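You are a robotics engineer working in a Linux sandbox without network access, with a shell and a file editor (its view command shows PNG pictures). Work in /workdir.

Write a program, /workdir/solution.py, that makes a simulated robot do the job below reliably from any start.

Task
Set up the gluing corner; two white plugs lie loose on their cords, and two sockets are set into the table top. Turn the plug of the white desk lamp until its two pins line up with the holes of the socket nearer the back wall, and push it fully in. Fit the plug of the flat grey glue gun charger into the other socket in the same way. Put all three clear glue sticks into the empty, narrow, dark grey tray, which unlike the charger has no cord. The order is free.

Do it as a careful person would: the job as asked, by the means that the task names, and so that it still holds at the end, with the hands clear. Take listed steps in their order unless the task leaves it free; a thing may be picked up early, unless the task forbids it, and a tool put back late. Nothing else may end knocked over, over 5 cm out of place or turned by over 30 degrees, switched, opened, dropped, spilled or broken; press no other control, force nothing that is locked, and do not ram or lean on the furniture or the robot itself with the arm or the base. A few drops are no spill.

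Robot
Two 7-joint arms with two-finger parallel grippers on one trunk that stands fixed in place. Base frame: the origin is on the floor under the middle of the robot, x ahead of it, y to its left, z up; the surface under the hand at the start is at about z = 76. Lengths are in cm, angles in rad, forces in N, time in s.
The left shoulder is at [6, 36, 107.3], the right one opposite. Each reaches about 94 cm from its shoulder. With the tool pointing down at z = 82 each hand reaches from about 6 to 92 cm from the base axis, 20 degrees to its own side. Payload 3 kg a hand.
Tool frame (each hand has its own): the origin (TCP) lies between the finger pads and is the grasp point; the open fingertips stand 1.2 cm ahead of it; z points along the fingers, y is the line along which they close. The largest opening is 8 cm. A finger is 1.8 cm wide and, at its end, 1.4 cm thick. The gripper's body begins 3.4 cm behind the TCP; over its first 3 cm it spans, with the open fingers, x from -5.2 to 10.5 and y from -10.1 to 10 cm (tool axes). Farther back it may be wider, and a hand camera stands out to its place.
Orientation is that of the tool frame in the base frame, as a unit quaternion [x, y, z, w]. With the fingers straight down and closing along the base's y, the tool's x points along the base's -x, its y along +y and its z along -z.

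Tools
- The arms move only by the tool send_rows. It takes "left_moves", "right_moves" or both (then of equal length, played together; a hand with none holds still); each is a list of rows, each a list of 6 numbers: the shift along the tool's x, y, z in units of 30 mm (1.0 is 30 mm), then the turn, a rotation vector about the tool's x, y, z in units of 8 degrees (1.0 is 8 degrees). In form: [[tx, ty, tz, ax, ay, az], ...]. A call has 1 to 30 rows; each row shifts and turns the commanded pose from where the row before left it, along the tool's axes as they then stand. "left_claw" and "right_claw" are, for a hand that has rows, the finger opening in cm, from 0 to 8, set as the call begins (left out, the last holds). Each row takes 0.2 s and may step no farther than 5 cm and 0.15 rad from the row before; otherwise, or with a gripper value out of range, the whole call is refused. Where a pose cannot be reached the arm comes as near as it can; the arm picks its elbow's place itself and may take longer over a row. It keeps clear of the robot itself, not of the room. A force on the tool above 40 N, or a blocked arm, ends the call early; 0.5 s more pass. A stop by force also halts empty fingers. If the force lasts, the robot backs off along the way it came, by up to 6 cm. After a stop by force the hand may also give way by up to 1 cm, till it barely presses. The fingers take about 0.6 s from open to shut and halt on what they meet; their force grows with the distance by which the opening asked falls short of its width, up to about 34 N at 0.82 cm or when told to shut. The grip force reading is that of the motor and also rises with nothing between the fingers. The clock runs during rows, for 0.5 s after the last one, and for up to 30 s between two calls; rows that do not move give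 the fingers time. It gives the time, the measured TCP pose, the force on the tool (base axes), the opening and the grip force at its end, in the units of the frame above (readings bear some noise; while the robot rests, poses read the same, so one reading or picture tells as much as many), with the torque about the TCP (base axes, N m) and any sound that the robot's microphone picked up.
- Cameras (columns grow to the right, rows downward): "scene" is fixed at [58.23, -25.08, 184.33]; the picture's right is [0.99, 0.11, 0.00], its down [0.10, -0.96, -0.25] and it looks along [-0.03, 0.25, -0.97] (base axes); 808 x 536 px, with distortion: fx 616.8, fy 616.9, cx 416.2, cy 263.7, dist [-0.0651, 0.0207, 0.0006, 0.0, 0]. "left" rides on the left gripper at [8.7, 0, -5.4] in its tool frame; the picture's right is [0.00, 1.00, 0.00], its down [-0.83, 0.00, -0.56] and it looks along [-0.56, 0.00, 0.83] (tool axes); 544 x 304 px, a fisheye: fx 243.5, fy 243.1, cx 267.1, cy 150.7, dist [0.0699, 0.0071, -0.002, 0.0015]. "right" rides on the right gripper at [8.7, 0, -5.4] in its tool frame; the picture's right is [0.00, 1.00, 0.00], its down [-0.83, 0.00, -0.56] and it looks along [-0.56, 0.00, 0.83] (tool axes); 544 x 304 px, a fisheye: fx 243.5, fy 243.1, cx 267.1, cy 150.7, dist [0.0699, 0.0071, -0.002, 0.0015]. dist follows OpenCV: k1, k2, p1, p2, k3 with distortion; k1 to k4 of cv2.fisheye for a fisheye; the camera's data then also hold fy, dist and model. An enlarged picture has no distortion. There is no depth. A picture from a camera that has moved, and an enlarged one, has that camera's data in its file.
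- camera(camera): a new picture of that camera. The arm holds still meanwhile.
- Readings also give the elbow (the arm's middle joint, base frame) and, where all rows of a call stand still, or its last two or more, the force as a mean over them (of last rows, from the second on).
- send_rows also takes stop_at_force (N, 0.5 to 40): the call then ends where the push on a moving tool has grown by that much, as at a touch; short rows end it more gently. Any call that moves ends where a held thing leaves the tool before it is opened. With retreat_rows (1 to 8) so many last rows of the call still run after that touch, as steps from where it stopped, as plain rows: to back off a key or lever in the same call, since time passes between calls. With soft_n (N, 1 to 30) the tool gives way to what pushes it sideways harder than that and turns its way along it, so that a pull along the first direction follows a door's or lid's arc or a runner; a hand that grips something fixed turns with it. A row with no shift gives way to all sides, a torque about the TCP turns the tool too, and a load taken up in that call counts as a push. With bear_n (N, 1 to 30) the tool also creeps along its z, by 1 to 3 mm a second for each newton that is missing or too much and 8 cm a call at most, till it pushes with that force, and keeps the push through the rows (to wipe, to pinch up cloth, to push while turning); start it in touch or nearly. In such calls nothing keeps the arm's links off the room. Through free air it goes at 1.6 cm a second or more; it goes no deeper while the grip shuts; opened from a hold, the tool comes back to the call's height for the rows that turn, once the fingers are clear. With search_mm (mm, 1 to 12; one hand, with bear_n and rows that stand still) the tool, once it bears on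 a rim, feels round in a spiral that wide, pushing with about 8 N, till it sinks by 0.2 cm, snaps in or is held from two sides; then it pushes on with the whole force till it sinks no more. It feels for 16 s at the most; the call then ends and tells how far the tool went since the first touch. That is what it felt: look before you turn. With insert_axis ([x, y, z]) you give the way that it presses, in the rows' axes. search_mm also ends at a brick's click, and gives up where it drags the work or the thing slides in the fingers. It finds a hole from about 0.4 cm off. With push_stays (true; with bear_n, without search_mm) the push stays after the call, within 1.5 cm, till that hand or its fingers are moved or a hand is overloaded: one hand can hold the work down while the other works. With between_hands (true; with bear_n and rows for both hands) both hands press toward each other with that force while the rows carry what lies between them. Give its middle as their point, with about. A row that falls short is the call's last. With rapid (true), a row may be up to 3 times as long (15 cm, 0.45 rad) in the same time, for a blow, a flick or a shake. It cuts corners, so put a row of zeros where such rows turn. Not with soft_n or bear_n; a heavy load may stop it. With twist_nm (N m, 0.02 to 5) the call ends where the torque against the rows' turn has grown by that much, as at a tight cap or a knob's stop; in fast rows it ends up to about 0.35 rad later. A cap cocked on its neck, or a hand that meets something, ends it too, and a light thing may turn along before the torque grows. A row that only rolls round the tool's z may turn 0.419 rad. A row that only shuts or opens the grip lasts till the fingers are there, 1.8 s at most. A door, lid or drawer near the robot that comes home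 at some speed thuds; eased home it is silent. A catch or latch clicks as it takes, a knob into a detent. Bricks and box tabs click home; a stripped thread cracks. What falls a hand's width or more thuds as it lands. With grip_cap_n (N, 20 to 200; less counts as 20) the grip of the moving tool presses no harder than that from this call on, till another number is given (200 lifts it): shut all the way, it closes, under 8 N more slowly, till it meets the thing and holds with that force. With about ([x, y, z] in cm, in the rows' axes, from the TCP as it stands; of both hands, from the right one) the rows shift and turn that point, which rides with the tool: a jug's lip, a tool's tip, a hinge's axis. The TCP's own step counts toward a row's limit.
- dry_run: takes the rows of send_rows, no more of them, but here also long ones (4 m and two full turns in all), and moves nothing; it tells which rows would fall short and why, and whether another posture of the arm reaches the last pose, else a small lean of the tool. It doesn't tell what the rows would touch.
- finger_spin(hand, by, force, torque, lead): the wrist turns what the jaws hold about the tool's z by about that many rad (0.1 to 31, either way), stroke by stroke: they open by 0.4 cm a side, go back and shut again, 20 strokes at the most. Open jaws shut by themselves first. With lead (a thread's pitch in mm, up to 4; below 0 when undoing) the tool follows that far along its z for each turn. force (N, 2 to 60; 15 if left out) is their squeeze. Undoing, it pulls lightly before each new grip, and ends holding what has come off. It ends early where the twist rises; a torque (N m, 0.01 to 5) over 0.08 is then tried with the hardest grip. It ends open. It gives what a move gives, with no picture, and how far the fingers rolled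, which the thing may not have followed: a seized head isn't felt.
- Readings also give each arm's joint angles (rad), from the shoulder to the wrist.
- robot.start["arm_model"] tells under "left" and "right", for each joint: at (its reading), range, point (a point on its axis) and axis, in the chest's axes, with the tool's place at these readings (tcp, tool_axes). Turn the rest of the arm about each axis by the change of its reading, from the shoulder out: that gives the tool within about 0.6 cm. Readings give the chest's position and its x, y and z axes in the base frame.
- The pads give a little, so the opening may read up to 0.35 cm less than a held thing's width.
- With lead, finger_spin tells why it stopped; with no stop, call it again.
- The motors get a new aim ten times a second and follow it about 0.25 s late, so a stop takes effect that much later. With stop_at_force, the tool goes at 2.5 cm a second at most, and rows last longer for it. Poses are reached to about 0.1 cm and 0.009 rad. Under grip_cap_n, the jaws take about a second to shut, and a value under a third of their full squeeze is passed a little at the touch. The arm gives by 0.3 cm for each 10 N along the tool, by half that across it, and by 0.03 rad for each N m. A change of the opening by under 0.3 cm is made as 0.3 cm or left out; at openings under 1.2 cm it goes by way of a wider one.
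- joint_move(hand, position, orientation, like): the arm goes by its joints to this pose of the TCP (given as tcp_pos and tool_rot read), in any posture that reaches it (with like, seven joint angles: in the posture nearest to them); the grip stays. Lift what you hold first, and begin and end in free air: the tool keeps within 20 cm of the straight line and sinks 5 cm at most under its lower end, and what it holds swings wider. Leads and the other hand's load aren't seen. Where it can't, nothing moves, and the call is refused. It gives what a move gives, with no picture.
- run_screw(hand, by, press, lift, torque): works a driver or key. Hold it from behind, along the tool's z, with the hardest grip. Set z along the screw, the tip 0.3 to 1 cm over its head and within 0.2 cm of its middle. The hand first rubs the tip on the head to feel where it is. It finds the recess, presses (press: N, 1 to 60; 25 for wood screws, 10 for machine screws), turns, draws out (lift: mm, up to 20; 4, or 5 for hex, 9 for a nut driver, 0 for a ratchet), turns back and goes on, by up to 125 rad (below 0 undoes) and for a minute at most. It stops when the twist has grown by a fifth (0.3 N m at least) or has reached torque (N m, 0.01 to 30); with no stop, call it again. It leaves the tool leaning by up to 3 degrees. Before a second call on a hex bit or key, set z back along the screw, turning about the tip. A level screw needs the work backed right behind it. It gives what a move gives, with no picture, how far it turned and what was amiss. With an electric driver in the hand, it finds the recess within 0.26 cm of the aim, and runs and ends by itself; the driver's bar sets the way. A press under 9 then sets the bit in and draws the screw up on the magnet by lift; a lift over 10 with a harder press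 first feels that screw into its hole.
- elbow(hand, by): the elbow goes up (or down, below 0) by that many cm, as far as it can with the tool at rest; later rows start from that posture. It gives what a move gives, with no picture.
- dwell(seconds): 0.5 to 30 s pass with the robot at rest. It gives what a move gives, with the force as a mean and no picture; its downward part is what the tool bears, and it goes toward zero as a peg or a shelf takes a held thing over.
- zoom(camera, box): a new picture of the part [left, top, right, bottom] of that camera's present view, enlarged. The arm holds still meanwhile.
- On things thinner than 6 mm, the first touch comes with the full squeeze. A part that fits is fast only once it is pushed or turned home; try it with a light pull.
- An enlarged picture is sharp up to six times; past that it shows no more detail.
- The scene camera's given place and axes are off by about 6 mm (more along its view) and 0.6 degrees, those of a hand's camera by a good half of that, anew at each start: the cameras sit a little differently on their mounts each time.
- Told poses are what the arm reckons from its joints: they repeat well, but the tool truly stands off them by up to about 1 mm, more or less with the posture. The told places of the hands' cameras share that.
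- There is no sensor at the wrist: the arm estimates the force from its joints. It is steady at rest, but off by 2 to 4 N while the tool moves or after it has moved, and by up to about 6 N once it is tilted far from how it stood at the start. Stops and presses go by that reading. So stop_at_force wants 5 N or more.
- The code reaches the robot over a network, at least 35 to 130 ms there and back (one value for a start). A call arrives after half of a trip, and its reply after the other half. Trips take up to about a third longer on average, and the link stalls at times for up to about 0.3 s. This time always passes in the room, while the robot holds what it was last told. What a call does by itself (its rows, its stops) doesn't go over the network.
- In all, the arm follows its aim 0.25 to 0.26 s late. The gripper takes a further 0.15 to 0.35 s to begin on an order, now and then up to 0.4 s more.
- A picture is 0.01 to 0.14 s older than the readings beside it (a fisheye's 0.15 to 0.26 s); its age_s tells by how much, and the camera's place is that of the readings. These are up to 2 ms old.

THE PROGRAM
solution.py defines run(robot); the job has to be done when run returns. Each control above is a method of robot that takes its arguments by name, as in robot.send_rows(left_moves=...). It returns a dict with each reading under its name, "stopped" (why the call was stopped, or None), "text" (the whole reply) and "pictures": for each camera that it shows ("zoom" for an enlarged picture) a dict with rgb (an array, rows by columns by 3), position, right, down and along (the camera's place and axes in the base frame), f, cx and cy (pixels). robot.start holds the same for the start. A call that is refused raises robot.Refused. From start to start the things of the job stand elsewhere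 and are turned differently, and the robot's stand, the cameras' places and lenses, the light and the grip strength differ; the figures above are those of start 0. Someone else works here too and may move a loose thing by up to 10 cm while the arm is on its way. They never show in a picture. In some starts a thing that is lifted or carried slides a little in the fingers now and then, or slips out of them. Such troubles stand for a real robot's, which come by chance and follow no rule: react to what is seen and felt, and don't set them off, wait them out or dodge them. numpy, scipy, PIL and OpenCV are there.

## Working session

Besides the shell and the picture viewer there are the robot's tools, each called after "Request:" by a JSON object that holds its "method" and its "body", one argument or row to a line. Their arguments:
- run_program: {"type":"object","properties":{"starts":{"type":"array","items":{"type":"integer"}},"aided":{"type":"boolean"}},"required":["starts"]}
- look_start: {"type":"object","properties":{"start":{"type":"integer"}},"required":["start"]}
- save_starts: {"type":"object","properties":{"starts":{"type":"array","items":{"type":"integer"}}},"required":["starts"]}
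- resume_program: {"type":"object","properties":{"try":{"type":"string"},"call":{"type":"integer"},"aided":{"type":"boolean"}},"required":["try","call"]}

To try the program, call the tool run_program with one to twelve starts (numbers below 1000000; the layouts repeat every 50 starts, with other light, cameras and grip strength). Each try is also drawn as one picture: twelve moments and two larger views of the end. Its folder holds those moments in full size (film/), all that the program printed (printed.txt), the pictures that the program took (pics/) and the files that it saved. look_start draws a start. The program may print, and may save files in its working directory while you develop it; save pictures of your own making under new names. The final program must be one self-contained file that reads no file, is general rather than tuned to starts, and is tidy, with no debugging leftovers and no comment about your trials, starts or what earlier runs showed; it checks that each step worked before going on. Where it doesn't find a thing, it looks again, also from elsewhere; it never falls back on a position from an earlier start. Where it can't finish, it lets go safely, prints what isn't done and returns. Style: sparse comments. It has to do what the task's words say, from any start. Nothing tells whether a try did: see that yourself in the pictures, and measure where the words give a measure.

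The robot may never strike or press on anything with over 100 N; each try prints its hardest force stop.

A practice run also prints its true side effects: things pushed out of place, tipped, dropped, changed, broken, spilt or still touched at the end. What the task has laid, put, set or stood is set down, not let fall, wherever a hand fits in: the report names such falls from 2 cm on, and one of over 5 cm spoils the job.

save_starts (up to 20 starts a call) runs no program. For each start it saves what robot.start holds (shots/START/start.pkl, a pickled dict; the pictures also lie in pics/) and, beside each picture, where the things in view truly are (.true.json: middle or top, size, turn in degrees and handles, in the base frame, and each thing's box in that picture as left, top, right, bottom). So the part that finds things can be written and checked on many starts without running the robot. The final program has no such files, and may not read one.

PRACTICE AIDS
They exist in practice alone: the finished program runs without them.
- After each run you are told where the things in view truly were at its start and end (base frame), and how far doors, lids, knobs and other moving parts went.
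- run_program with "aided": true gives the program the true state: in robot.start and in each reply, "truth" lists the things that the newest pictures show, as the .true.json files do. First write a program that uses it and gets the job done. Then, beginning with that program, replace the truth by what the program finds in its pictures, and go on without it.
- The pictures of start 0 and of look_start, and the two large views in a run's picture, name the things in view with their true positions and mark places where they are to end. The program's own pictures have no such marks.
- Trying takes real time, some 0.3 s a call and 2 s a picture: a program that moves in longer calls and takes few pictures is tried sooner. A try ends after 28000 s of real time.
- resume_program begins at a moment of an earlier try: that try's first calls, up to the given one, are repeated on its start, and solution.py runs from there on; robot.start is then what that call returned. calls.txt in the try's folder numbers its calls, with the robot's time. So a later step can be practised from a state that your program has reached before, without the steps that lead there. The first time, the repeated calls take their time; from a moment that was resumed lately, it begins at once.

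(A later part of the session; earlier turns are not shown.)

View /workdir/runs/093_start743/film.png

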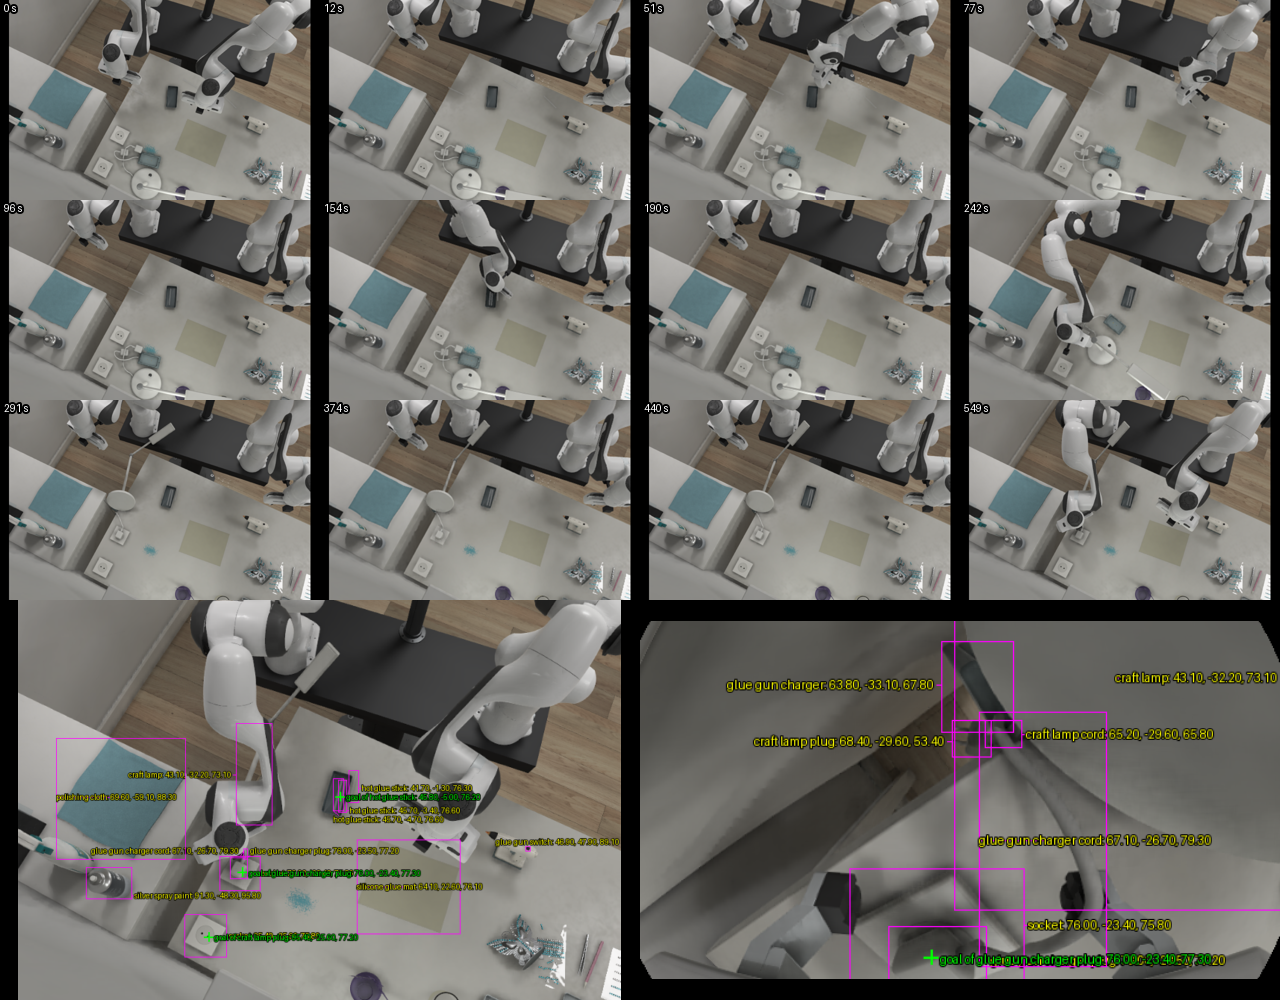

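View /workdir/runs/093_start748/film.png

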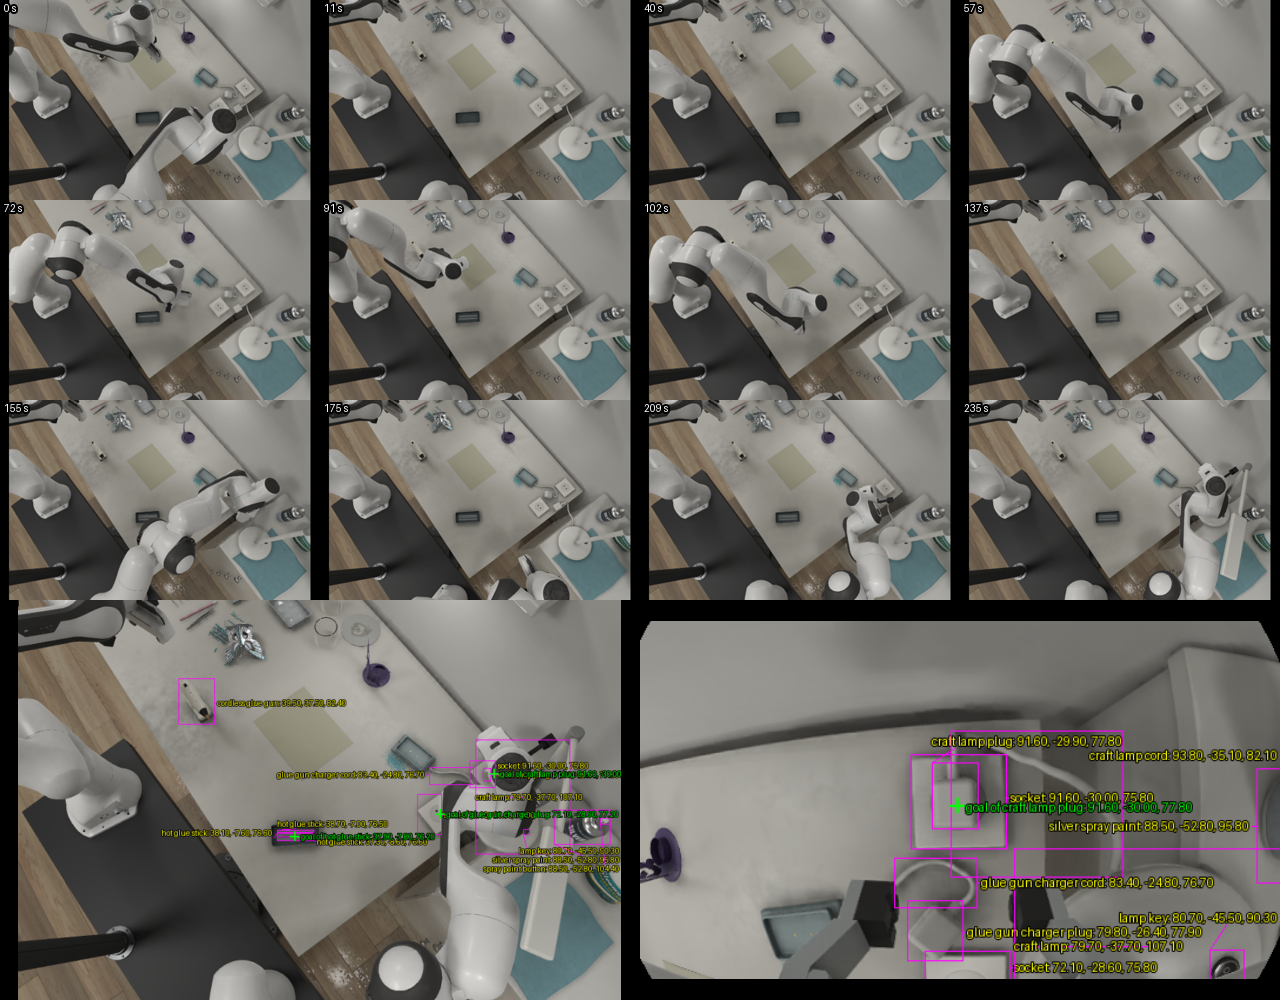

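```bash
cd /workdir; for r in 743 748; do awk '{printf "%s %s %s|", $1,$2,substr($4,1,1)} END {print ""}' runs/093_start$r/calls.txt; done; ls -d runs/*start*43 runs/*start*93 runs/*start*48 runs/*start*98; sed -n '/def blocks/,/def floor/p;/def read_lamp/,/def glow/p' src/i_scene.py; sed -n 25,122p src/j_job.py; sed -n '/def let_go/,/def plug_goals/p;/def hindrance/,$p' src/j_job.py
```

```text
1 0.1 c|2 1.5 z|3 4.4 s|4 4.5 z|5 5.0 z|6 5.4 z|7 5.8 c|8 8.9 s|9 12.4 s|10 12.5 c|11 12.6 z|12 12.7 z|13 12.9 z|14 13.0 z|15 13.1 z|16 13.3 z|17 16.9 z|18 17.8 z|19 44.6 z|20 51.1 s|21 51.3 z|22 51.6 z|23 54.2 s|24 56.0 s|25 57.2 s|26 61.5 s|27 61.6 z|28 62.9 s|29 63.0 z|30 64.0 s|31 64.1 z|32 65.0 s|33 65.9 s|34 67.5 s|35 68.7 s|36 69.7 s|37 71.6 s|38 76.9 s|39 77.0 z|40 79.8 s|41 81.6 s|42 82.8 s|43 86.7 s|44 87.5 s|45 88.5 s|46 89.9 s|47 96.3 s|48 96.5 c|49 96.6 z|50 96.7 z|51 96.8 z|52 96.9 z|53 97.0 z|54 97.2 z|55 100.0 z|56 100.8 z|57 128.1 s|58 128.2 z|59 130.5 s|60 132.3 s|61 133.5 s|62 138.2 s|63 138.3 z|64 139.3 s|65 139.4 z|66 140.4 s|67 140.6 z|68 141.6 s|69 143.2 s|70 144.4 s|71 145.4 s|72 146.8 s|73 149.6 s|74 149.7 z|75 152.3 s|76 154.1 s|77 155.7 s|78 156.5 s|79 157.6 s|80 159.0 s|81 163.3 s|82 163.4 c|83 163.6 z|84 163.7 z|85 163.8 z|86 163.9 z|87 164.1 z|88 164.2 z|89 167.3 z|90 168.1 z|91 190.3 z|92 197.0 s|93 197.1 z|94 203.0 s|95 203.1 z|96 208.4 s|97 209.4 s|98 211.2 s|99 212.9 s|100 213.0 z|101 215.4 s|102 215.5 z|103 223.1 s|104 229.7 s|105 229.9 z|106 233.2 s|107 234.0 s|108 235.2 s|109 235.3 z|110 237.7 s|111 237.8 z|112 238.2 z|113 239.8 s|114 239.9 z|115 241.6 s|116 242.4 s|117 243.2 s|118 244.4 s|119 246.5 s|120 247.9 s|121 249.4 s|122 250.8 s|123 252.2 s|124 254.0 s|125 254.1 z|126 256.5 s|127 257.5 s|128 258.9 s|129 261.0 s|130 262.0 s|131 262.8 s|132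 264.0 s|133 266.5 s|134 267.9 s|135 269.3 s|136 270.7 s|137 272.1 s|138 273.5 s|139 275.6 s|140 276.5 s|141 277.7 s|142 277.9 z|143 283.9 s|144 286.1 s|145 288.2 j|146 290.5 s|147 290.6 c|148 290.8 z|149 290.9 z|150 291.0 z|151 291.1 z|152 291.2 z|153 291.4 z|154 294.1 z|155 294.6 z|156 314.7 z|157 317.5 s|158 317.6 c|159 317.7 z|160 317.8 z|161 319.9 z|162 327.5 z|163 330.0 z|164 337.3 z|165 337.6 z|166 341.5 s|167 346.3 s|168 346.4 z|169 351.3 s|170 351.4 c|171 351.6 z|172 351.7 z|173 351.8 z|174 351.9 z|175 352.1 z|176 352.2 z|177 355.2 z|178 355.7 z|179 373.9 z|180 376.9 s|181 377.0 c|182 377.2 z|183 377.3 z|184 379.4 z|185 380.8 z|186 387.0 z|187 396.6 z|188 399.5 s|189 401.8 s|190 401.9 c|191 402.1 z|192 402.2 z|193 404.2 z|194 407.8 z|195 419.4 z|196 419.6 z|197 419.9 z|198 423.2 s|199 423.3 z|200 427.2 s|201 428.4 j|202 432.6 s|203 433.9 j|204 436.1 s|205 439.6 s|206 439.7 c|207 439.8 z|208 439.9 z|209 440.1 z|210 440.2 z|211 440.3 z|212 440.4 z|213 443.4 z|214 443.9 z|215 461.5 z|216 464.4 s|217 464.6 c|218 464.7 z|219 464.8 z|220 466.8 z|221 468.2 z|222 469.6 z|223 474.3 z|224 475.7 z|225 484.1 z|226 484.2 z|227 487.1 s|228 489.5 s|229 489.6 c|230 489.7 z|231 489.8 z|232 491.8 z|233 495.1 z|234 506.5 z|235 506.7 z|236 509.4 s|237 509.5 c|238 509.7 z|239 509.8 z|240 511.7 z|241 529.0 z|242 529.2 z|243 529.4 z|244 529.6 z|245 533.6 s|246 533.8 z|247 536.1 s|248 538.0 s|249 539.2 s|250 540.0 s|251 541.0 s|252 542.8 s|253 544.3 s|254 545.5 s|255 547.2 s|256 549.0 s|
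1 0.1 c|2 1.4 z|3 4.2 s|4 4.2 z|5 4.6 z|6 4.9 z|7 5.2 c|8 8.7 s|9 11.3 s|10 11.3 c|11 11.4 z|12 11.4 z|13 11.5 z|14 11.6 z|15 11.6 z|16 11.7 z|17 39.5 z|18 44.8 s|19 44.8 z|20 45.1 z|21 48.0 s|22 49.8 s|23 50.9 s|24 53.7 s|25 53.8 z|26 54.7 s|27 54.8 z|28 55.7 s|29 55.8 z|30 56.6 s|31 58.1 s|32 59.3 s|33 60.2 s|34 61.5 s|35 66.3 s|36 66.3 z|37 68.6 s|38 70.3 s|39 71.7 s|40 76.7 s|41 76.8 z|42 77.7 s|43 77.8 z|44 78.7 s|45 78.8 z|46 79.6 s|47 80.3 s|48 81.9 s|49 83.0 s|50 84.0 s|51 85.8 s|52 91.1 s|53 91.1 z|54 94.0 s|55 95.7 s|56 96.9 s|57 101.5 s|58 101.5 z|59 102.5 s|60 102.5 z|61 103.5 s|62 103.5 z|63 104.3 s|64 105.1 s|65 106.6 s|66 107.8 s|67 108.7 s|68 110.0 s|69 114.3 s|70 114.4 c|71 114.4 z|72 114.5 z|73 114.5 z|74 114.6 z|75 114.7 z|76 114.7 z|77 137.3 z|78 144.9 s|79 145.8 s|80 145.8 z|81 155.0 s|82 155.0 z|83 159.2 s|84 160.9 s|85 162.6 s|86 164.1 s|87 166.3 s|88 167.8 s|89 168.8 s|90 169.7 s|91 171.1 s|92 174.6 s|93 174.7 c|94 174.7 z|95 174.8 z|96 174.8 z|97 174.9 z|98 174.9 z|99 175.0 z|100 196.7 z|101 203.0 s|102 203.0 z|103 206.9 s|104 208.6 s|105 210.2 s|106 210.3 z|107 212.6 s|108 212.7 z|109 215.8 s|110 217.2 e|111 217.2 z|112 217.5 z|113 219.4 s|114 219.5 z|115 221.0 s|116 222.1 s|117 224.3 s|118 225.9 s|119 226.0 z|120 228.3 s|121 229.2 s|122 230.7 s|123 232.3 s|124 233.9 s|125 235.1 s|
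runs/009_start143
runs/021_start343
runs/022_start443
runs/023_start348
runs/041_start393
runs/045_start493
runs/047_start543
runs/055_start643
runs/055_start648
runs/075_start693
runs/075_start698
runs/093_start743
runs/093_start748
    def blocks(self, *without):
        table = self.table
        blocks = [Block(table, (8.5, -100, -5), (30, 100, 100)),
                  Block(table, (-37, -100, -50), (10, -14.5, 12)),
                  Block(table, (-9, -50, 0), (9, -19, 40)),
                  Block(table, (-16, 37, -1), (8, 75, 13)),
                  Block(table, (-59.4, 59, -1), (-53.7, 72, 12.2)),
                  Block(table, (-58.4, 55.6, 6.5), (-54.7, 60, 12.2), 1.5)]
        blocks += [Block(socket, (-4.2, -4.2, -1), (4.2, 4.2, 0)) for socket in self.sockets.values()]
        blocks += [Block(Pose(bump, np.eye(3)), (-0.3, -0.3, -6), (0.3, 0.3, 0.3)) for bump in self.bumps]
        if "lamp" in self.devices:
            lamp = self.devices["lamp"]
            blocks += [Block(lamp, (-8, -8, 0), (8, 8, 3.0), 8), Block(lamp, (-1.6, -1.6, 0), (1.6, 1.6, 42), 1.6),
                       Block(lamp, (-3, -32, 33), (12, 3, 45))]
        if "charger" in self.devices and "charger" not in without:
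            blocks.append(Block(self.devices["charger"], -CHARGER_HALF, CHARGER_HALF + [0, 0, 0.3]))
        if self.tray and "tray" not in without:
            blocks.append(Block(self.tray, -TRAY_HALF, TRAY_HALF))
        return blocks + [Block(plug, (-1.8, -2.8, -3), PLUG_HALF, 0.5) for name, plug in self.plugs.items()
                         if name + " plug" not in without]

    def floor(self, points):
    def read_lamp(self, views):
        lamps = []
        for floor, across in ((TABLE_Z, (-14, 45)), (CABINET_Z, (-45, -10))):
            lamps += lamp_candidates(table_view(views, self.table, floor + 2, 0.2, (-50, 9), across))
        note("lamps", [(self.table.local(l.centre).round(1).tolist(), round(np.degrees(bearing(self.table.frame.T @ l.frame[:, 0]))), l.score) for l in lamps])  # dbg
        lamp, known = best_of(lamps, 0.62), self.devices.get("lamp")
        if lamp and not (known and norm(lamp.centre - known.centre) < 0.5):
            self.devices["lamp"] = lamp

    def glow(self, view):

class Load:
    """A thing in a hand: its pose in the tool frame, and where it was picked up."""

    def __init__(self, plan, held, blocks):
        self.arm, self.handling, self.held, self.blocks = plan.arm, plan.handling, held, blocks
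        self.origin = Pose(self.pose.centre, yawed(-plan.skew) @ self.pose.frame)
        self.left_at, self.wrist = None, self.arm.joints[6]

    @property
    def pose(self):
        return self.arm.pose.carrying(self.held)

    def tool_at(self, pose):
        return pose.carrying(self.held.inverse())

    def mishap(self):
        slipped = "left the tool" in str(self.arm.rig.state["stopped"])
        return Slip("the thing slipped out") if slipped else Setback("the thing was held back")

    def lift(self):
        if not self.arm.go(self.arm.pose.centre + 2.5 * UP, pace=0.3, stop_at_force=30):
            raise self.mishap()

    def route(self, goals):
        goal, path = plan_carry(self.arm, self.blocks, self.handling, self.held.inverse(), goals)
        if not goal:
            raise_elbow(self.arm, self.blocks, self.arm.pose.raised(1))
            goal, path = plan_carry(self.arm, self.blocks, self.handling, self.held.inverse(), goals)
        if not goal:
            raise Setback("the thing cannot be carried there in this grasp")
        return goal, path

    def carry(self, path, height, shift=(0, 0, 0)):
        """Follows a planned path, but ends above its goal, and shifted; False if there was no room for the shift."""
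        arm, paths = self.arm, np.array([path, path])
        paths[:, -1, :3] += height * UP + np.outer([1, 0], shift)
        paths[:, -2, :2], paths[:, -2, 2] = paths[:, -1, :2], paths[:, -2:, 2].max(1)
        (cost,), _ = play(arm.chain, arm.joints[None], paths[:1], self.blocks, arm.gap)
        if not arm.follow(paths[int(cost >= BLOCKED)], pace=0.6):
            raise self.mishap()
        return cost < BLOCKED


class Job:
    def __init__(self, robot):
        self.rig = Rig(robot)
        self.scene = self.load = None
        self.stowed, self.tried = 0, []
        self.failures, self.fetches, self.rightings = (collections.Counter() for _ in range(3))
        self.handlings = {name: copy.deepcopy(PLUG) for name in PLUGS}

    # -- getting about

    def travel(self, arm, target, claw=None, without=()):
        point, gap = waypoint(target.centre, target.frame), arm.gap if claw is None else claw
        costs, _, paths = plan_travel(arm, self.scene.blocks(*without), point[None], gap)
        note("travel", arm.name, target.centre, costs[0])  # dbg
        if costs[0] >= BLOCKED:
            raise Setback("there is no clear way for the arm")
        if not arm.follow(paths[0], claw):
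            raise Setback("the arm met something on its way")

    def park(self, arm, again=True):
        """Takes an arm to a place where it hides little from the overhead camera."""
        spots = [(40, 48, 106), (30, 56, 106), (42, 34, 108), (24, 62, 104), (48, 58, 108), (32, 40, 108)]
        targets = np.array([(x, arm.side * y, z, 0, 0, np.pi + arm.side * 0.26) for x, y, z in spots])
        costs, joints, paths = plan_travel(arm, self.scene.blocks(), targets, arm.gap)
        centres, radii = arm.chain.links(joints)
        centres = np.concatenate([centres, targets[:, None, :3] + 6 * UP], 1)
        eye = self.rig.overhead.wide.position
        rays = unit(self.scene.area() - eye)
        offside = norm(np.cross((centres - eye)[:, :, None], rays))
        hidden = (offside < np.r_[radii + 1, 11][:, None]).any(1).mean(1)
        best = (costs + 60 * hidden + 0.1 * np.arange(len(spots))).argmin()
        if costs[best] > 5 or hidden[best] > 0.02: note("park", arm.name, best, costs, hidden)  # dbg
        if norm(targets[best, :3] - arm.pose.centre) > 1.5 and (costs[best] >= BLOCKED or not arm.follow(paths[best])):
            if again:
                self.unwind(arm)
                self.park(arm, False)

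    def unwind(self, arm):
        """Takes an arm back to its first posture: the hand by the freest way, and then the joints."""
        targets = np.array([[*arm.first["position"][:2], 104, *share * arm.point[3:5], arm.point[5] + turn]
                            for share in (0, 0.5, 1) for turn in (0, -1, 1, -2, 2)])
        costs, _, paths = plan_travel(arm, self.scene.blocks(), targets, 8.0)
        note("unwind", costs)  # dbg
        if not arm.follow(paths[costs.argmin()], 8.0, 0.5) and self.rig.state["stopped"]:
            raise Setback("the arm is caught on something")
        self.rig.call("joint_move", hand=arm.name, **arm.first)

    def settle(self, arm, target):
        for _ in range(2):
            if norm(arm.pose.centre - target.centre) > 0.08 or difference(arm.pose, target)[1] > 0.015:
                arm.go(target.centre, target.frame, pace=0.5)

    # -- looking

    def let_go(self):
        load, self.load = self.load, None
        load.left_at = load.pose
        note("let go", load.arm.gap)  # dbg
        load.arm.grip(np.clip(load.arm.gap * 1.25, load.handling.release, 8.0))
        load.arm.withdraw()

    def set_down(self, goals):
        """Leaves the thing in hand on the table, at the best of some places."""
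        _, path = self.load.route(goals)
        self.load.carry(path, 2.5)
        self.load.arm.go(path[-1, :3], pace=0.3, stop_at_force=10)
        self.let_go()

    def put_back(self, goals=()):
        """Sets down what the hand holds, where it was picked up or at one of these places near there."""
        load, arm = self.load, self.load.arm
        arm.grip(0)
        if arm.gap < 0.25:
            return
        home = min(goals_at(load.pose, load.origin), key=lambda goal: abs(arm.joints[6] - load.wrist - goal.turn))
        least = min((goal.cost for goal in goals), default=0)
        goals = [Goal(goal, goal.cost - least, goal.turn + home.turn) for goal in goals]
        if goals or norm(load.pose.centre - home.centre) > 0.5:
            try:
                return self.set_down([*goals, Goal(home, 20, home.turn)])
            except Setback:
                arm.go(arm.pose.centre + (home.centre - load.pose.centre)[2] * UP, pace=0.3, stop_at_force=10)
        self.let_go()

    def recover(self):
        """Puts back what a hand still holds, and lifts the hands off the table."""
        if self.load:
            self.put_back()
        self.load = None
        for arm in self.rig.arms:
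            if arm.pose.centre[2] < TABLE_Z + 8:
                arm.withdraw()

    # -- plugs

    def plug_goals(self, endings, plug, pivots=0):
    def hindrance(self, name):
        """How much the other plug, its cord and the charger are in this one's way."""
        scene, plug, socket = self.scene, self.scene.plugs[name], self.scene.sockets[name]
        if scene.seated(OTHER[name]):
            return 0.0
        crowded = scene.cord_gap(OTHER[name], np.array([socket.centre, plug.centre])) < 3.5
        covered = name == "lamp" and scene.charger_gap(np.array([socket.centre, *scene.cords[name]])) < 1
        return crowded @ [0.8, 0.3] + covered + 0.04 * scene.tangled(name) * norm(plug.centre - socket.centre)

    def steps(self):
        """What can be done next, each with its rank and name."""
        scene, steps = self.scene, []
        if scene.sticks and scene.tray and self.stowed < STICK_COUNT + 2:
            steps.append((0.0, "sticks", self.stow_sticks))
        if scene.perched is not None:
            steps.append((0.05, "rim", self.push_in_stick))
        for k, name in enumerate(PLUGS):
            if name in scene.plugs and not scene.seated(name):
                steps.append((0.1 + 0.1 * k + self.hindrance(name), name, functools.partial(self.connect, name)))
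        return [(rank + 0.6 * self.failures[name], name, act) for rank, name, act in steps if self.failures[name] < 9]

    def next_step(self):
        self.survey()
        for lookout in LOOKOUTS:
            if not self.steps() and any(self.missing()):
                with contextlib.suppress(Setback):
                    self.search(lookout)
        return min(self.steps(), default=None)

    def undone(self):
        left = [f"the {name}'s plug is not in its socket" for name in PLUGS
                if not (self.scene and self.scene.seated(name))]
        if self.stowed < STICK_COUNT or self.scene.perched is not None:
            left.append("not all glue sticks are in the tray")
        return left

    def work(self):
        self.find_table()
        self.measure_sockets()
        for _, name, act in itertools.islice(iter(self.next_step, None), 32):
            note("STEP", name)  # dbg
            try:
                act()
            except Setback as setback:
                print(f"Setback ({name}): {setback}")
                note("SETBACK", setback)  # dbg
                self.failures[name] += setback.weight
                self.recover()
                if 3 <= self.failures[name] < 4:
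                    for arm in self.rig.arms:
                        self.unwind(arm)
        dump("final", view=self.rig.overhead.zoom(self.scene.table.world([-20, 10, 0]), 26))  # dbg


def run(robot):
    job = Job(robot)
    try:
        job.work()
    except Setback as setback:
        print("Giving up:", setback)
        with contextlib.suppress(Setback):
            job.recover()
    for line in job.undone():
        print("Not done:", line)
```

```bash
cd /workdir && for r in 047_start543 055_start643 075_start693 023_start348 055_start648 075_start698; do echo == $r; grep -E "STEP [lc]|ending|SETB|via|lamps|plan right.*goal \[-?(0|19)" runs/$r/log.txt | sed -E 's/lamps \(\(\(([^)]*\) [^)]*)\).*\(\(([^)]*\) [^)]*)\)\)/lamps \1 | \2/; s/\.00//g' | cut -c1-120 | head -24; done; cd dev; cat ov.py; for r in 093_start743 075_start693 093_start748 075_start698; do python3 ov.py $r 4 -42 9 $( [ ${r: -1} = 3 ] && echo "-14 37" || echo "-36 15"); cp a.png a_$r.png; done; python3 -c "
import cv2,numpy as np
ims=[cv2.imread('a_%s.png'%r)[:390] for r in ('093_start743','075_start693','093_start748','075_start698')]
cv2.imwrite('b.png',np.concatenate(ims,0))"
```

```text
== 047_start543
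[7 4s] lamps -4 23.80 -0.90) 166 0.81 | -6.40 -18.60 11.10) -69 0.44
[16 12s] lamps -3.40 25 -0.90) -179 0.88 | -41.80 -30.40 11.10) -140 0.39
[18 12s] STEP charger
[18 12s] ending 69 0.31 0.31 [-15.88 3.61] 0
[18 12s] ending -291 24.97 24.97 [-15.88 3.61] 0
[18 12s] ending -111 1.44 1.44 [-15.88 3.61] 0
[18 12s] ending 249 22.03 12.72 [-26 11.26] 2
[18 12s] plan right 3.78 grasp [0 0 0.70] 18 skew 11 goal [-19.50 -0 1.20] turn 69.21
[20 36s] plan right 3.40 grasp [0 0 0.70] 25 skew 11 goal [-19.50 -0 1.20] turn 68.80
[22 41s] SETBACK the fingers came down on something
[31 48s] lamps -3.40 25 -0.90) -179 0.88 | -41.60 -30.40 11.10) -134 0.40
[32 48s] STEP lamp
[32 48s] ending 87 0.63 0.63 [-8.43 6.52] 0
[32 48s] ending 267 14.07 14.07 [-8.43 6.52] 0
[40 76s] pivot tilt 28.65 via [nan nan nan]
[47 91s] seat tilt 5.16 via [nan nan nan]
[94 152s] lamps -3.20 24.80 -0.90) -179 0.85 | -28.80 -15.60 11.10) 93 0.36
[95 152s] STEP charger
[95 152s] ending 13 12.86 12.86 [-11.67 3.58] 0
[95 152s] ending -167 25.50 22.51 [-26 11.26] 0
[95 152s] ending 193 5.24 5.24 [-11.67 3.58] 0
[113 200s] lamps -3.80 23.20 -0.90) 177 0.85 | -28.20 -18.40 11.10) -118 0.36
[114 200s] STEP charger
[114 200s] ending 47 0.60 0.60 [-14.94 3.30] 0
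== 055_start643
[7 4s] lamps -3.80 24 -0.90) 166 0.82 | -6 -18.40 11.10) -75 0.46
[14 11s] lamps -3.20 25 -0.90) -177 0.89 | -28.40 -15.20 11.10) 150 0.38
[62 106s] lamps -3.20 25 -0.90) -177 0.89 | -28.40 -15.20 11.10) 150 0.39
[65 106s] STEP charger
[65 106s] ending 69 30.13 30.13 [-15.86 3.58] [0 7.50]
[65 106s] ending 249 28.80 17.50 [-19.50 19] [0 7.50]
[65 106s] plan right 4.25 grasp [0 0 0.70] 25 skew -11 goal [-19.50 -0 1.20] turn 249
[67 135s] plan right 3.91 grasp [0 0 0.70] 10 skew 11 goal [-19.50 -0 1.20] turn 249.13
[69 139s] plan right 3.69 grasp [0 0 0.70] 18 skew -11 goal [-19.50 -0 1.20] turn 249.20
[72 147s] SETBACK the fingers came down on something
[79 154s] lamps -3.20 25 -0.90) -177 0.89 | -28.40 -15.20 11.10) 150 0.37
[81 154s] STEP lamp
[81 154s] ending 89 0.70 0.70 [-8.16 6.67] [0 0]
[81 154s] ending 269 29.01 29.01 [-8.16 6.67] [0 0]
[89 191s] pivot tilt 28.65 via [nan nan] [0 0]
[96 204s] seat tilt 0 via [nan nan] [0 0]
[124 240s] lamps -3 25 -0.90) -177 0.88 | -28.40 -15.20 11.10) 150 0.36
[127 240s] STEP charger
[127 240s] ending 13 0.61 0.61 [-11.58 3.55] [0 0]
[127 240s] ending 193 24.83 24.83 [-11.58 3.55] [0 0]
[143 290s] lamps -3.20 24.80 -0.90) -177 0.88 | -28.40 -15.20 11.10) 150 0.37
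[145 290s] STEP charger
[145 290s] ending -3 0.32 0.32 [-12.49 2.74] [0 0]
[145 290s] ending 357 43.36 37.03 [-32.50 0] [1 0]
== 075_start693
[7 4s] lamps -3.80 24 -0.90) 168 0.81 | -6.20 -18.80 11.10) -68 0.48
[16 12s] lamps -3.20 24.60 -0.90) 178 0.87 | -28.20 -15.20 11.10) 13 0.32
[16 12s] STEP charger
[16 12s] ending 68 32.39 29.06 [-51.50 0] [1 7.50 0]
[16 12s] ending 248 27.49 17.29 [-19.50 19] [0 7.50 0]
[16 12s] plan right 4.67 grasp [0 0 0.70] 25 skew -11 goal [-19.50 0 1.20] turn 247.68
[18 37s] plan right 3.62 grasp [0 0 0.70] 18 skew -11 goal [-19.50 0 1.20] turn 247.88
[20 44s] SETBACK the fingers came down on something
[30 51s] lamps -3.20 24.60 -0.90) 178 0.87 | -28 -22 11.10) 2 0.31
[30 51s] STEP lamp
[30 51s] ending 91 0.67 0.67 [-8.15 6.54] [0 0 0]
[30 51s] ending 271 24.42 24.42 [-8.15 6.54] [0 0 0]
[38 84s] pivot tilt 28.65 via [nan nan] [0 0 0]
[45 98s] seat tilt 5.16 via [nan nan] [0 0 0]
[91 160s] lamps -3.20 24.60 -0.90) -180 0.84 | -28.20 -15.20 11.10) 13 0.31
[91 160s] STEP charger
[91 160s] ending 13 22.12 22.12 [-11.58 3.46] [0 0 0]
[91 160s] ending 193 21.47 21.47 [-11.58 3.46] [0 0 0]
[110 212s] lamps -3.40 24.40 -0.90) 178 0.84 | -28.20 -15.20 11.10) 13 0.31
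[110 212s] STEP charger
[110 212s] ending -3 0.33 0.33 [-12.47 2.69] [0 0 0]
[110 212s] ending 177 33.86 33.86 [-12.47 2.69] [0 0 0]
[110 212s] plan right 13.38 grasp [0 1.50 0.32] 51 skew 11 goal [-19.50 0 1.20] turn -3.08
[112 240s] plan right 9.52 grasp [0 1.10 0.42] 51 skew 11 goal [-19.50 0 1.20] turn -2.79
== 023_start348
[7 4s] lamps -3.40 12.40 -0.90) 123 0.40 | -6.20 -18.20 11.10) -73 0.43
[16 11s] lamps -2.40 12.60 -0.90) 107 0.37 | -21.40 -23.60 11.10) -30 0.84
[66 100s] lamps -2.20 12.60 -0.90) 103 0.36 | -21.40 -23.60 11.10) -30 0.84
[69 100s] STEP lamp
[69 100s] endings 5.51 ((5 11.88 11.88 [-6.42 -3.37]) (-355 52.78 52.78 [-6.42 -3.37]) (-175 5.51 5.51 [-6.42 -3.37]) (1
[71 120s] plan right 18.66 grasp [0 0 0.70] 51 skew -22 goal [0.26 -0 1.19] turn 4.85
[90 154s] lamps -1.80 12.60 -0.90) 110 0.36 | -21.40 -23.60 11.10) -30 0.84
[96 154s] STEP lamp
[96 154s] endings 5.29 ((6 10.15 10.15 [-6.06 -3.07]) (-354 49.31 49.31 [-6.06 -3.07]) (-174 5.29 5.29 [-6.06 -3.07]) (1
[96 154s] plan right 13.07 grasp [0 0 0.70] 39 skew -22 goal [0 0 1.20] turn 5.86
[98 179s] plan right 11.61 grasp [0 0 0.70] 39 skew -22 goal [0 0 1.20] turn 5.65
[104 187s] seat tilt 0 via [nan nan nan]
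[144 238s] lamps -2 12.60 -0.90) -41 0.35 | -10.60 -16.40 11.10) -43 0.65
[147 238s] STEP charger
[147 238s] endings 0.69 ((43 0.69 0.69 [-15.53 1.20]) (-317 20.85 20.85 [-15.53 1.20]) (-137 15.46 15.46 [-15.53 1.20]) 
[147 238s] plan right 1.06 grasp [0 0 0.70] -20 skew 0 goal [-19.50 0 1.20] turn 42.83
[149 260s] plan right 0.52 grasp [0 0 0.70] -20 skew 0 goal [-19.50 0 1.20] turn 42.46
[155 268s] seat tilt 0 via [nan nan nan]
[183 298s] lamps -29.60 -0.60 -0.90) 24 0.35 | -10.60 -16.40 11.10) -43 0.65
== 055_start648
[7 3s] lamps -3.20 12.40 -0.90) 116 0.42 | -6.40 -18 11.10) -73 0.41
[16 10s] lamps -0.80 12.40 -0.90) 108 0.40 | -21.40 -23.60 11.10) -37 0.87
[46 74s] SETBACK the glue stick is not where it was
[54 79s] lamps -0.60 12.40 -0.90) 112 0.41 | -21.40 -23.60 11.10) -37 0.87
[57 79s] STEP lamp
[57 79s] ending 5 24.65 24.65 [-6.44 -3.34] [0 0]
[57 79s] ending -175 15.50 15.50 [-6.44 -3.34] [0 0]
[57 79s] plan right 22.90 grasp [0 0.60 0.55] 51 skew -22 goal [0.26 -0 1.19] turn 4.99
[59 108s] plan right 17.70 grasp [0 0 0.70] 45 skew -22 goal [0 0 1.20] turn 5.67
[65 117s] SETBACK the thing cannot be carried there in this grasp
[77 128s] lamps -0.80 12.40 -0.90) 108 0.40 | -21.40 -23.60 11.10) -37 0.86
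[80 128s] STEP charger
[80 128s] ending 43 0.62 0.62 [-15.55 1.20] [0 0]
[80 128s] ending 223 8.65 8.65 [-15.55 1.20] [0 0]
[80 128s] plan right 0.90 grasp [0 0 0.70] -20 skew 0 goal [-19.50 -0 1.20] turn 42.59
[82 154s] plan right 0.50 grasp [0 0 0.70] -20 skew 0 goal [-19.50 -0 1.20] turn 43.09
[88 163s] seat tilt 0 via [nan nan] [0 0]
[114 192s] lamps -3.80 -0.20 -0.90) -70 0.35 | -21.40 -23.60 11.10) -37 0.86
[137 238s] lamps -3.80 -0.20 -0.90) -70 0.35 | -21.40 -23.60 11.10) -37 0.86
[139 238s] STEP lamp
[139 238s] ending 11 27.43 27.43 [-6.49 -3.44] [0 0]
[139 238s] ending -169 13.27 13.27 [-6.49 -3.44] [0 0]
[157 285s] lamps -0 -0.20 -0.90) -70 0.34 | -21.40 -23.60 11.10) -37 0.86
[159 285s] STEP lamp
== 075_start698
[7 4s] lamps -3.40 12.40 -0.90) 132 0.42 | -6.40 -18 11.10) -71 0.44
[16 12s] lamps -1.40 9.40 -0.90) -73 0.35 | -21.80 -23.60 11.10) -34 0.87
[16 12s] STEP lamp
[16 12s] ending 5 13.28 13.28 [-6.39 -3.30] [0 0 0]
[16 12s] ending -175 11.76 11.76 [-6.39 -3.30] [0 0 0]
[16 12s] plan right 18.35 grasp [0 1.10 0.42] 51 skew -22 goal [0.26 -0 1.19] turn 4.94
[18 34s] plan right 18.40 grasp [0 1.10 0.42] 51 skew -22 goal [0.26 -0 1.19] turn 4.50
[25 45s] SETBACK the thing cannot be carried there in this grasp
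[39 57s] lamps -2 12.40 -0.90) 114 0.36 | -21.80 -23.60 11.10) -34 0.87
[39 57s] STEP charger
[39 57s] ending 43 0.60 0.60 [-15.50 1.21] [0 0 0]
[39 57s] ending 223 33.55 33.55 [-15.50 1.21] [0 0 0]
[39 57s] plan right 1.11 grasp [0 0 0.70] -20 skew 0 goal [-19.50 -0 1.20] turn 42.83
[41 78s] plan right 0.50 grasp [0 0 0.70] -20 skew 0 goal [-19.50 -0 1.20] turn 42.65
[47 88s] seat tilt 0 via [nan nan] [0 0 0]
[74 119s] lamps -32.20 -0.80 -0.90) 98 0.34 | -21.80 -23.60 11.10) -34 0.87
[75 119s] STEP lamp
[75 119s] ending 10 35.52 35.52 [-6.23 -3.58] [0.05 6 6]
[75 119s] ending -170 4.43 4.43 [-6.23 -3.58] [-0.89 6 6]
[94 164s] lamps -32.20 -0.80 -0.90) 101 0.34 | -21.80 -23.60 11.10) -34 0.87
[95 164s] STEP lamp
[95 164s] ending 23 13.62 13.62 [-5.63 -2.68] [0 0 0]
[95 164s] ending -157 3.32 3.32 [-5.63 -2.68] [0 0 0]
[103 197s] pivot tilt 28.65 via [nan nan] [0 0 0]
# ov.py RUN cols [u0 u1 v0 v1]: rectified overhead views of each survey
from replay import *
run=glob.glob('/workdir/runs/'+sys.argv[1]+'*')[-1]; T=truth(int(run.split('start')[-1])); table=Pose(T['o'],yawed(T['ang']))
box=[float(a) for a in sys.argv[3:7]] or [-26,9,-10,25]
F=sorted(glob.glob(run+'/pics/*.png'),key=lambda f:int(os.path.basename(f).split('_')[0])); imgs=[]
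for k,f in enumerate(F):
    if f.endswith('scene.png') and k>4:
        vs=[View(pic(g)) for g in F[k:k+7]]; vs=[v for v in vs if v.position[2]>150]
        if len(vs)<4: continue
        top=table_view(vs,table,77.5,0.09,box[:2],box[2:]); im=top.rgb[::-1,:,::-1].astype(float); m=np.median(im)
        imgs.append(label(np.clip((im-m)*2.2*120/m+140,0,255).astype(np.uint8).copy(),os.path.basename(f)[:-10],0.7))
c=int(sys.argv[2]); w=1560//c; sheet(imgs,c,(w,int(w*(box[3]-box[2])/(box[1]-box[0]))))
```

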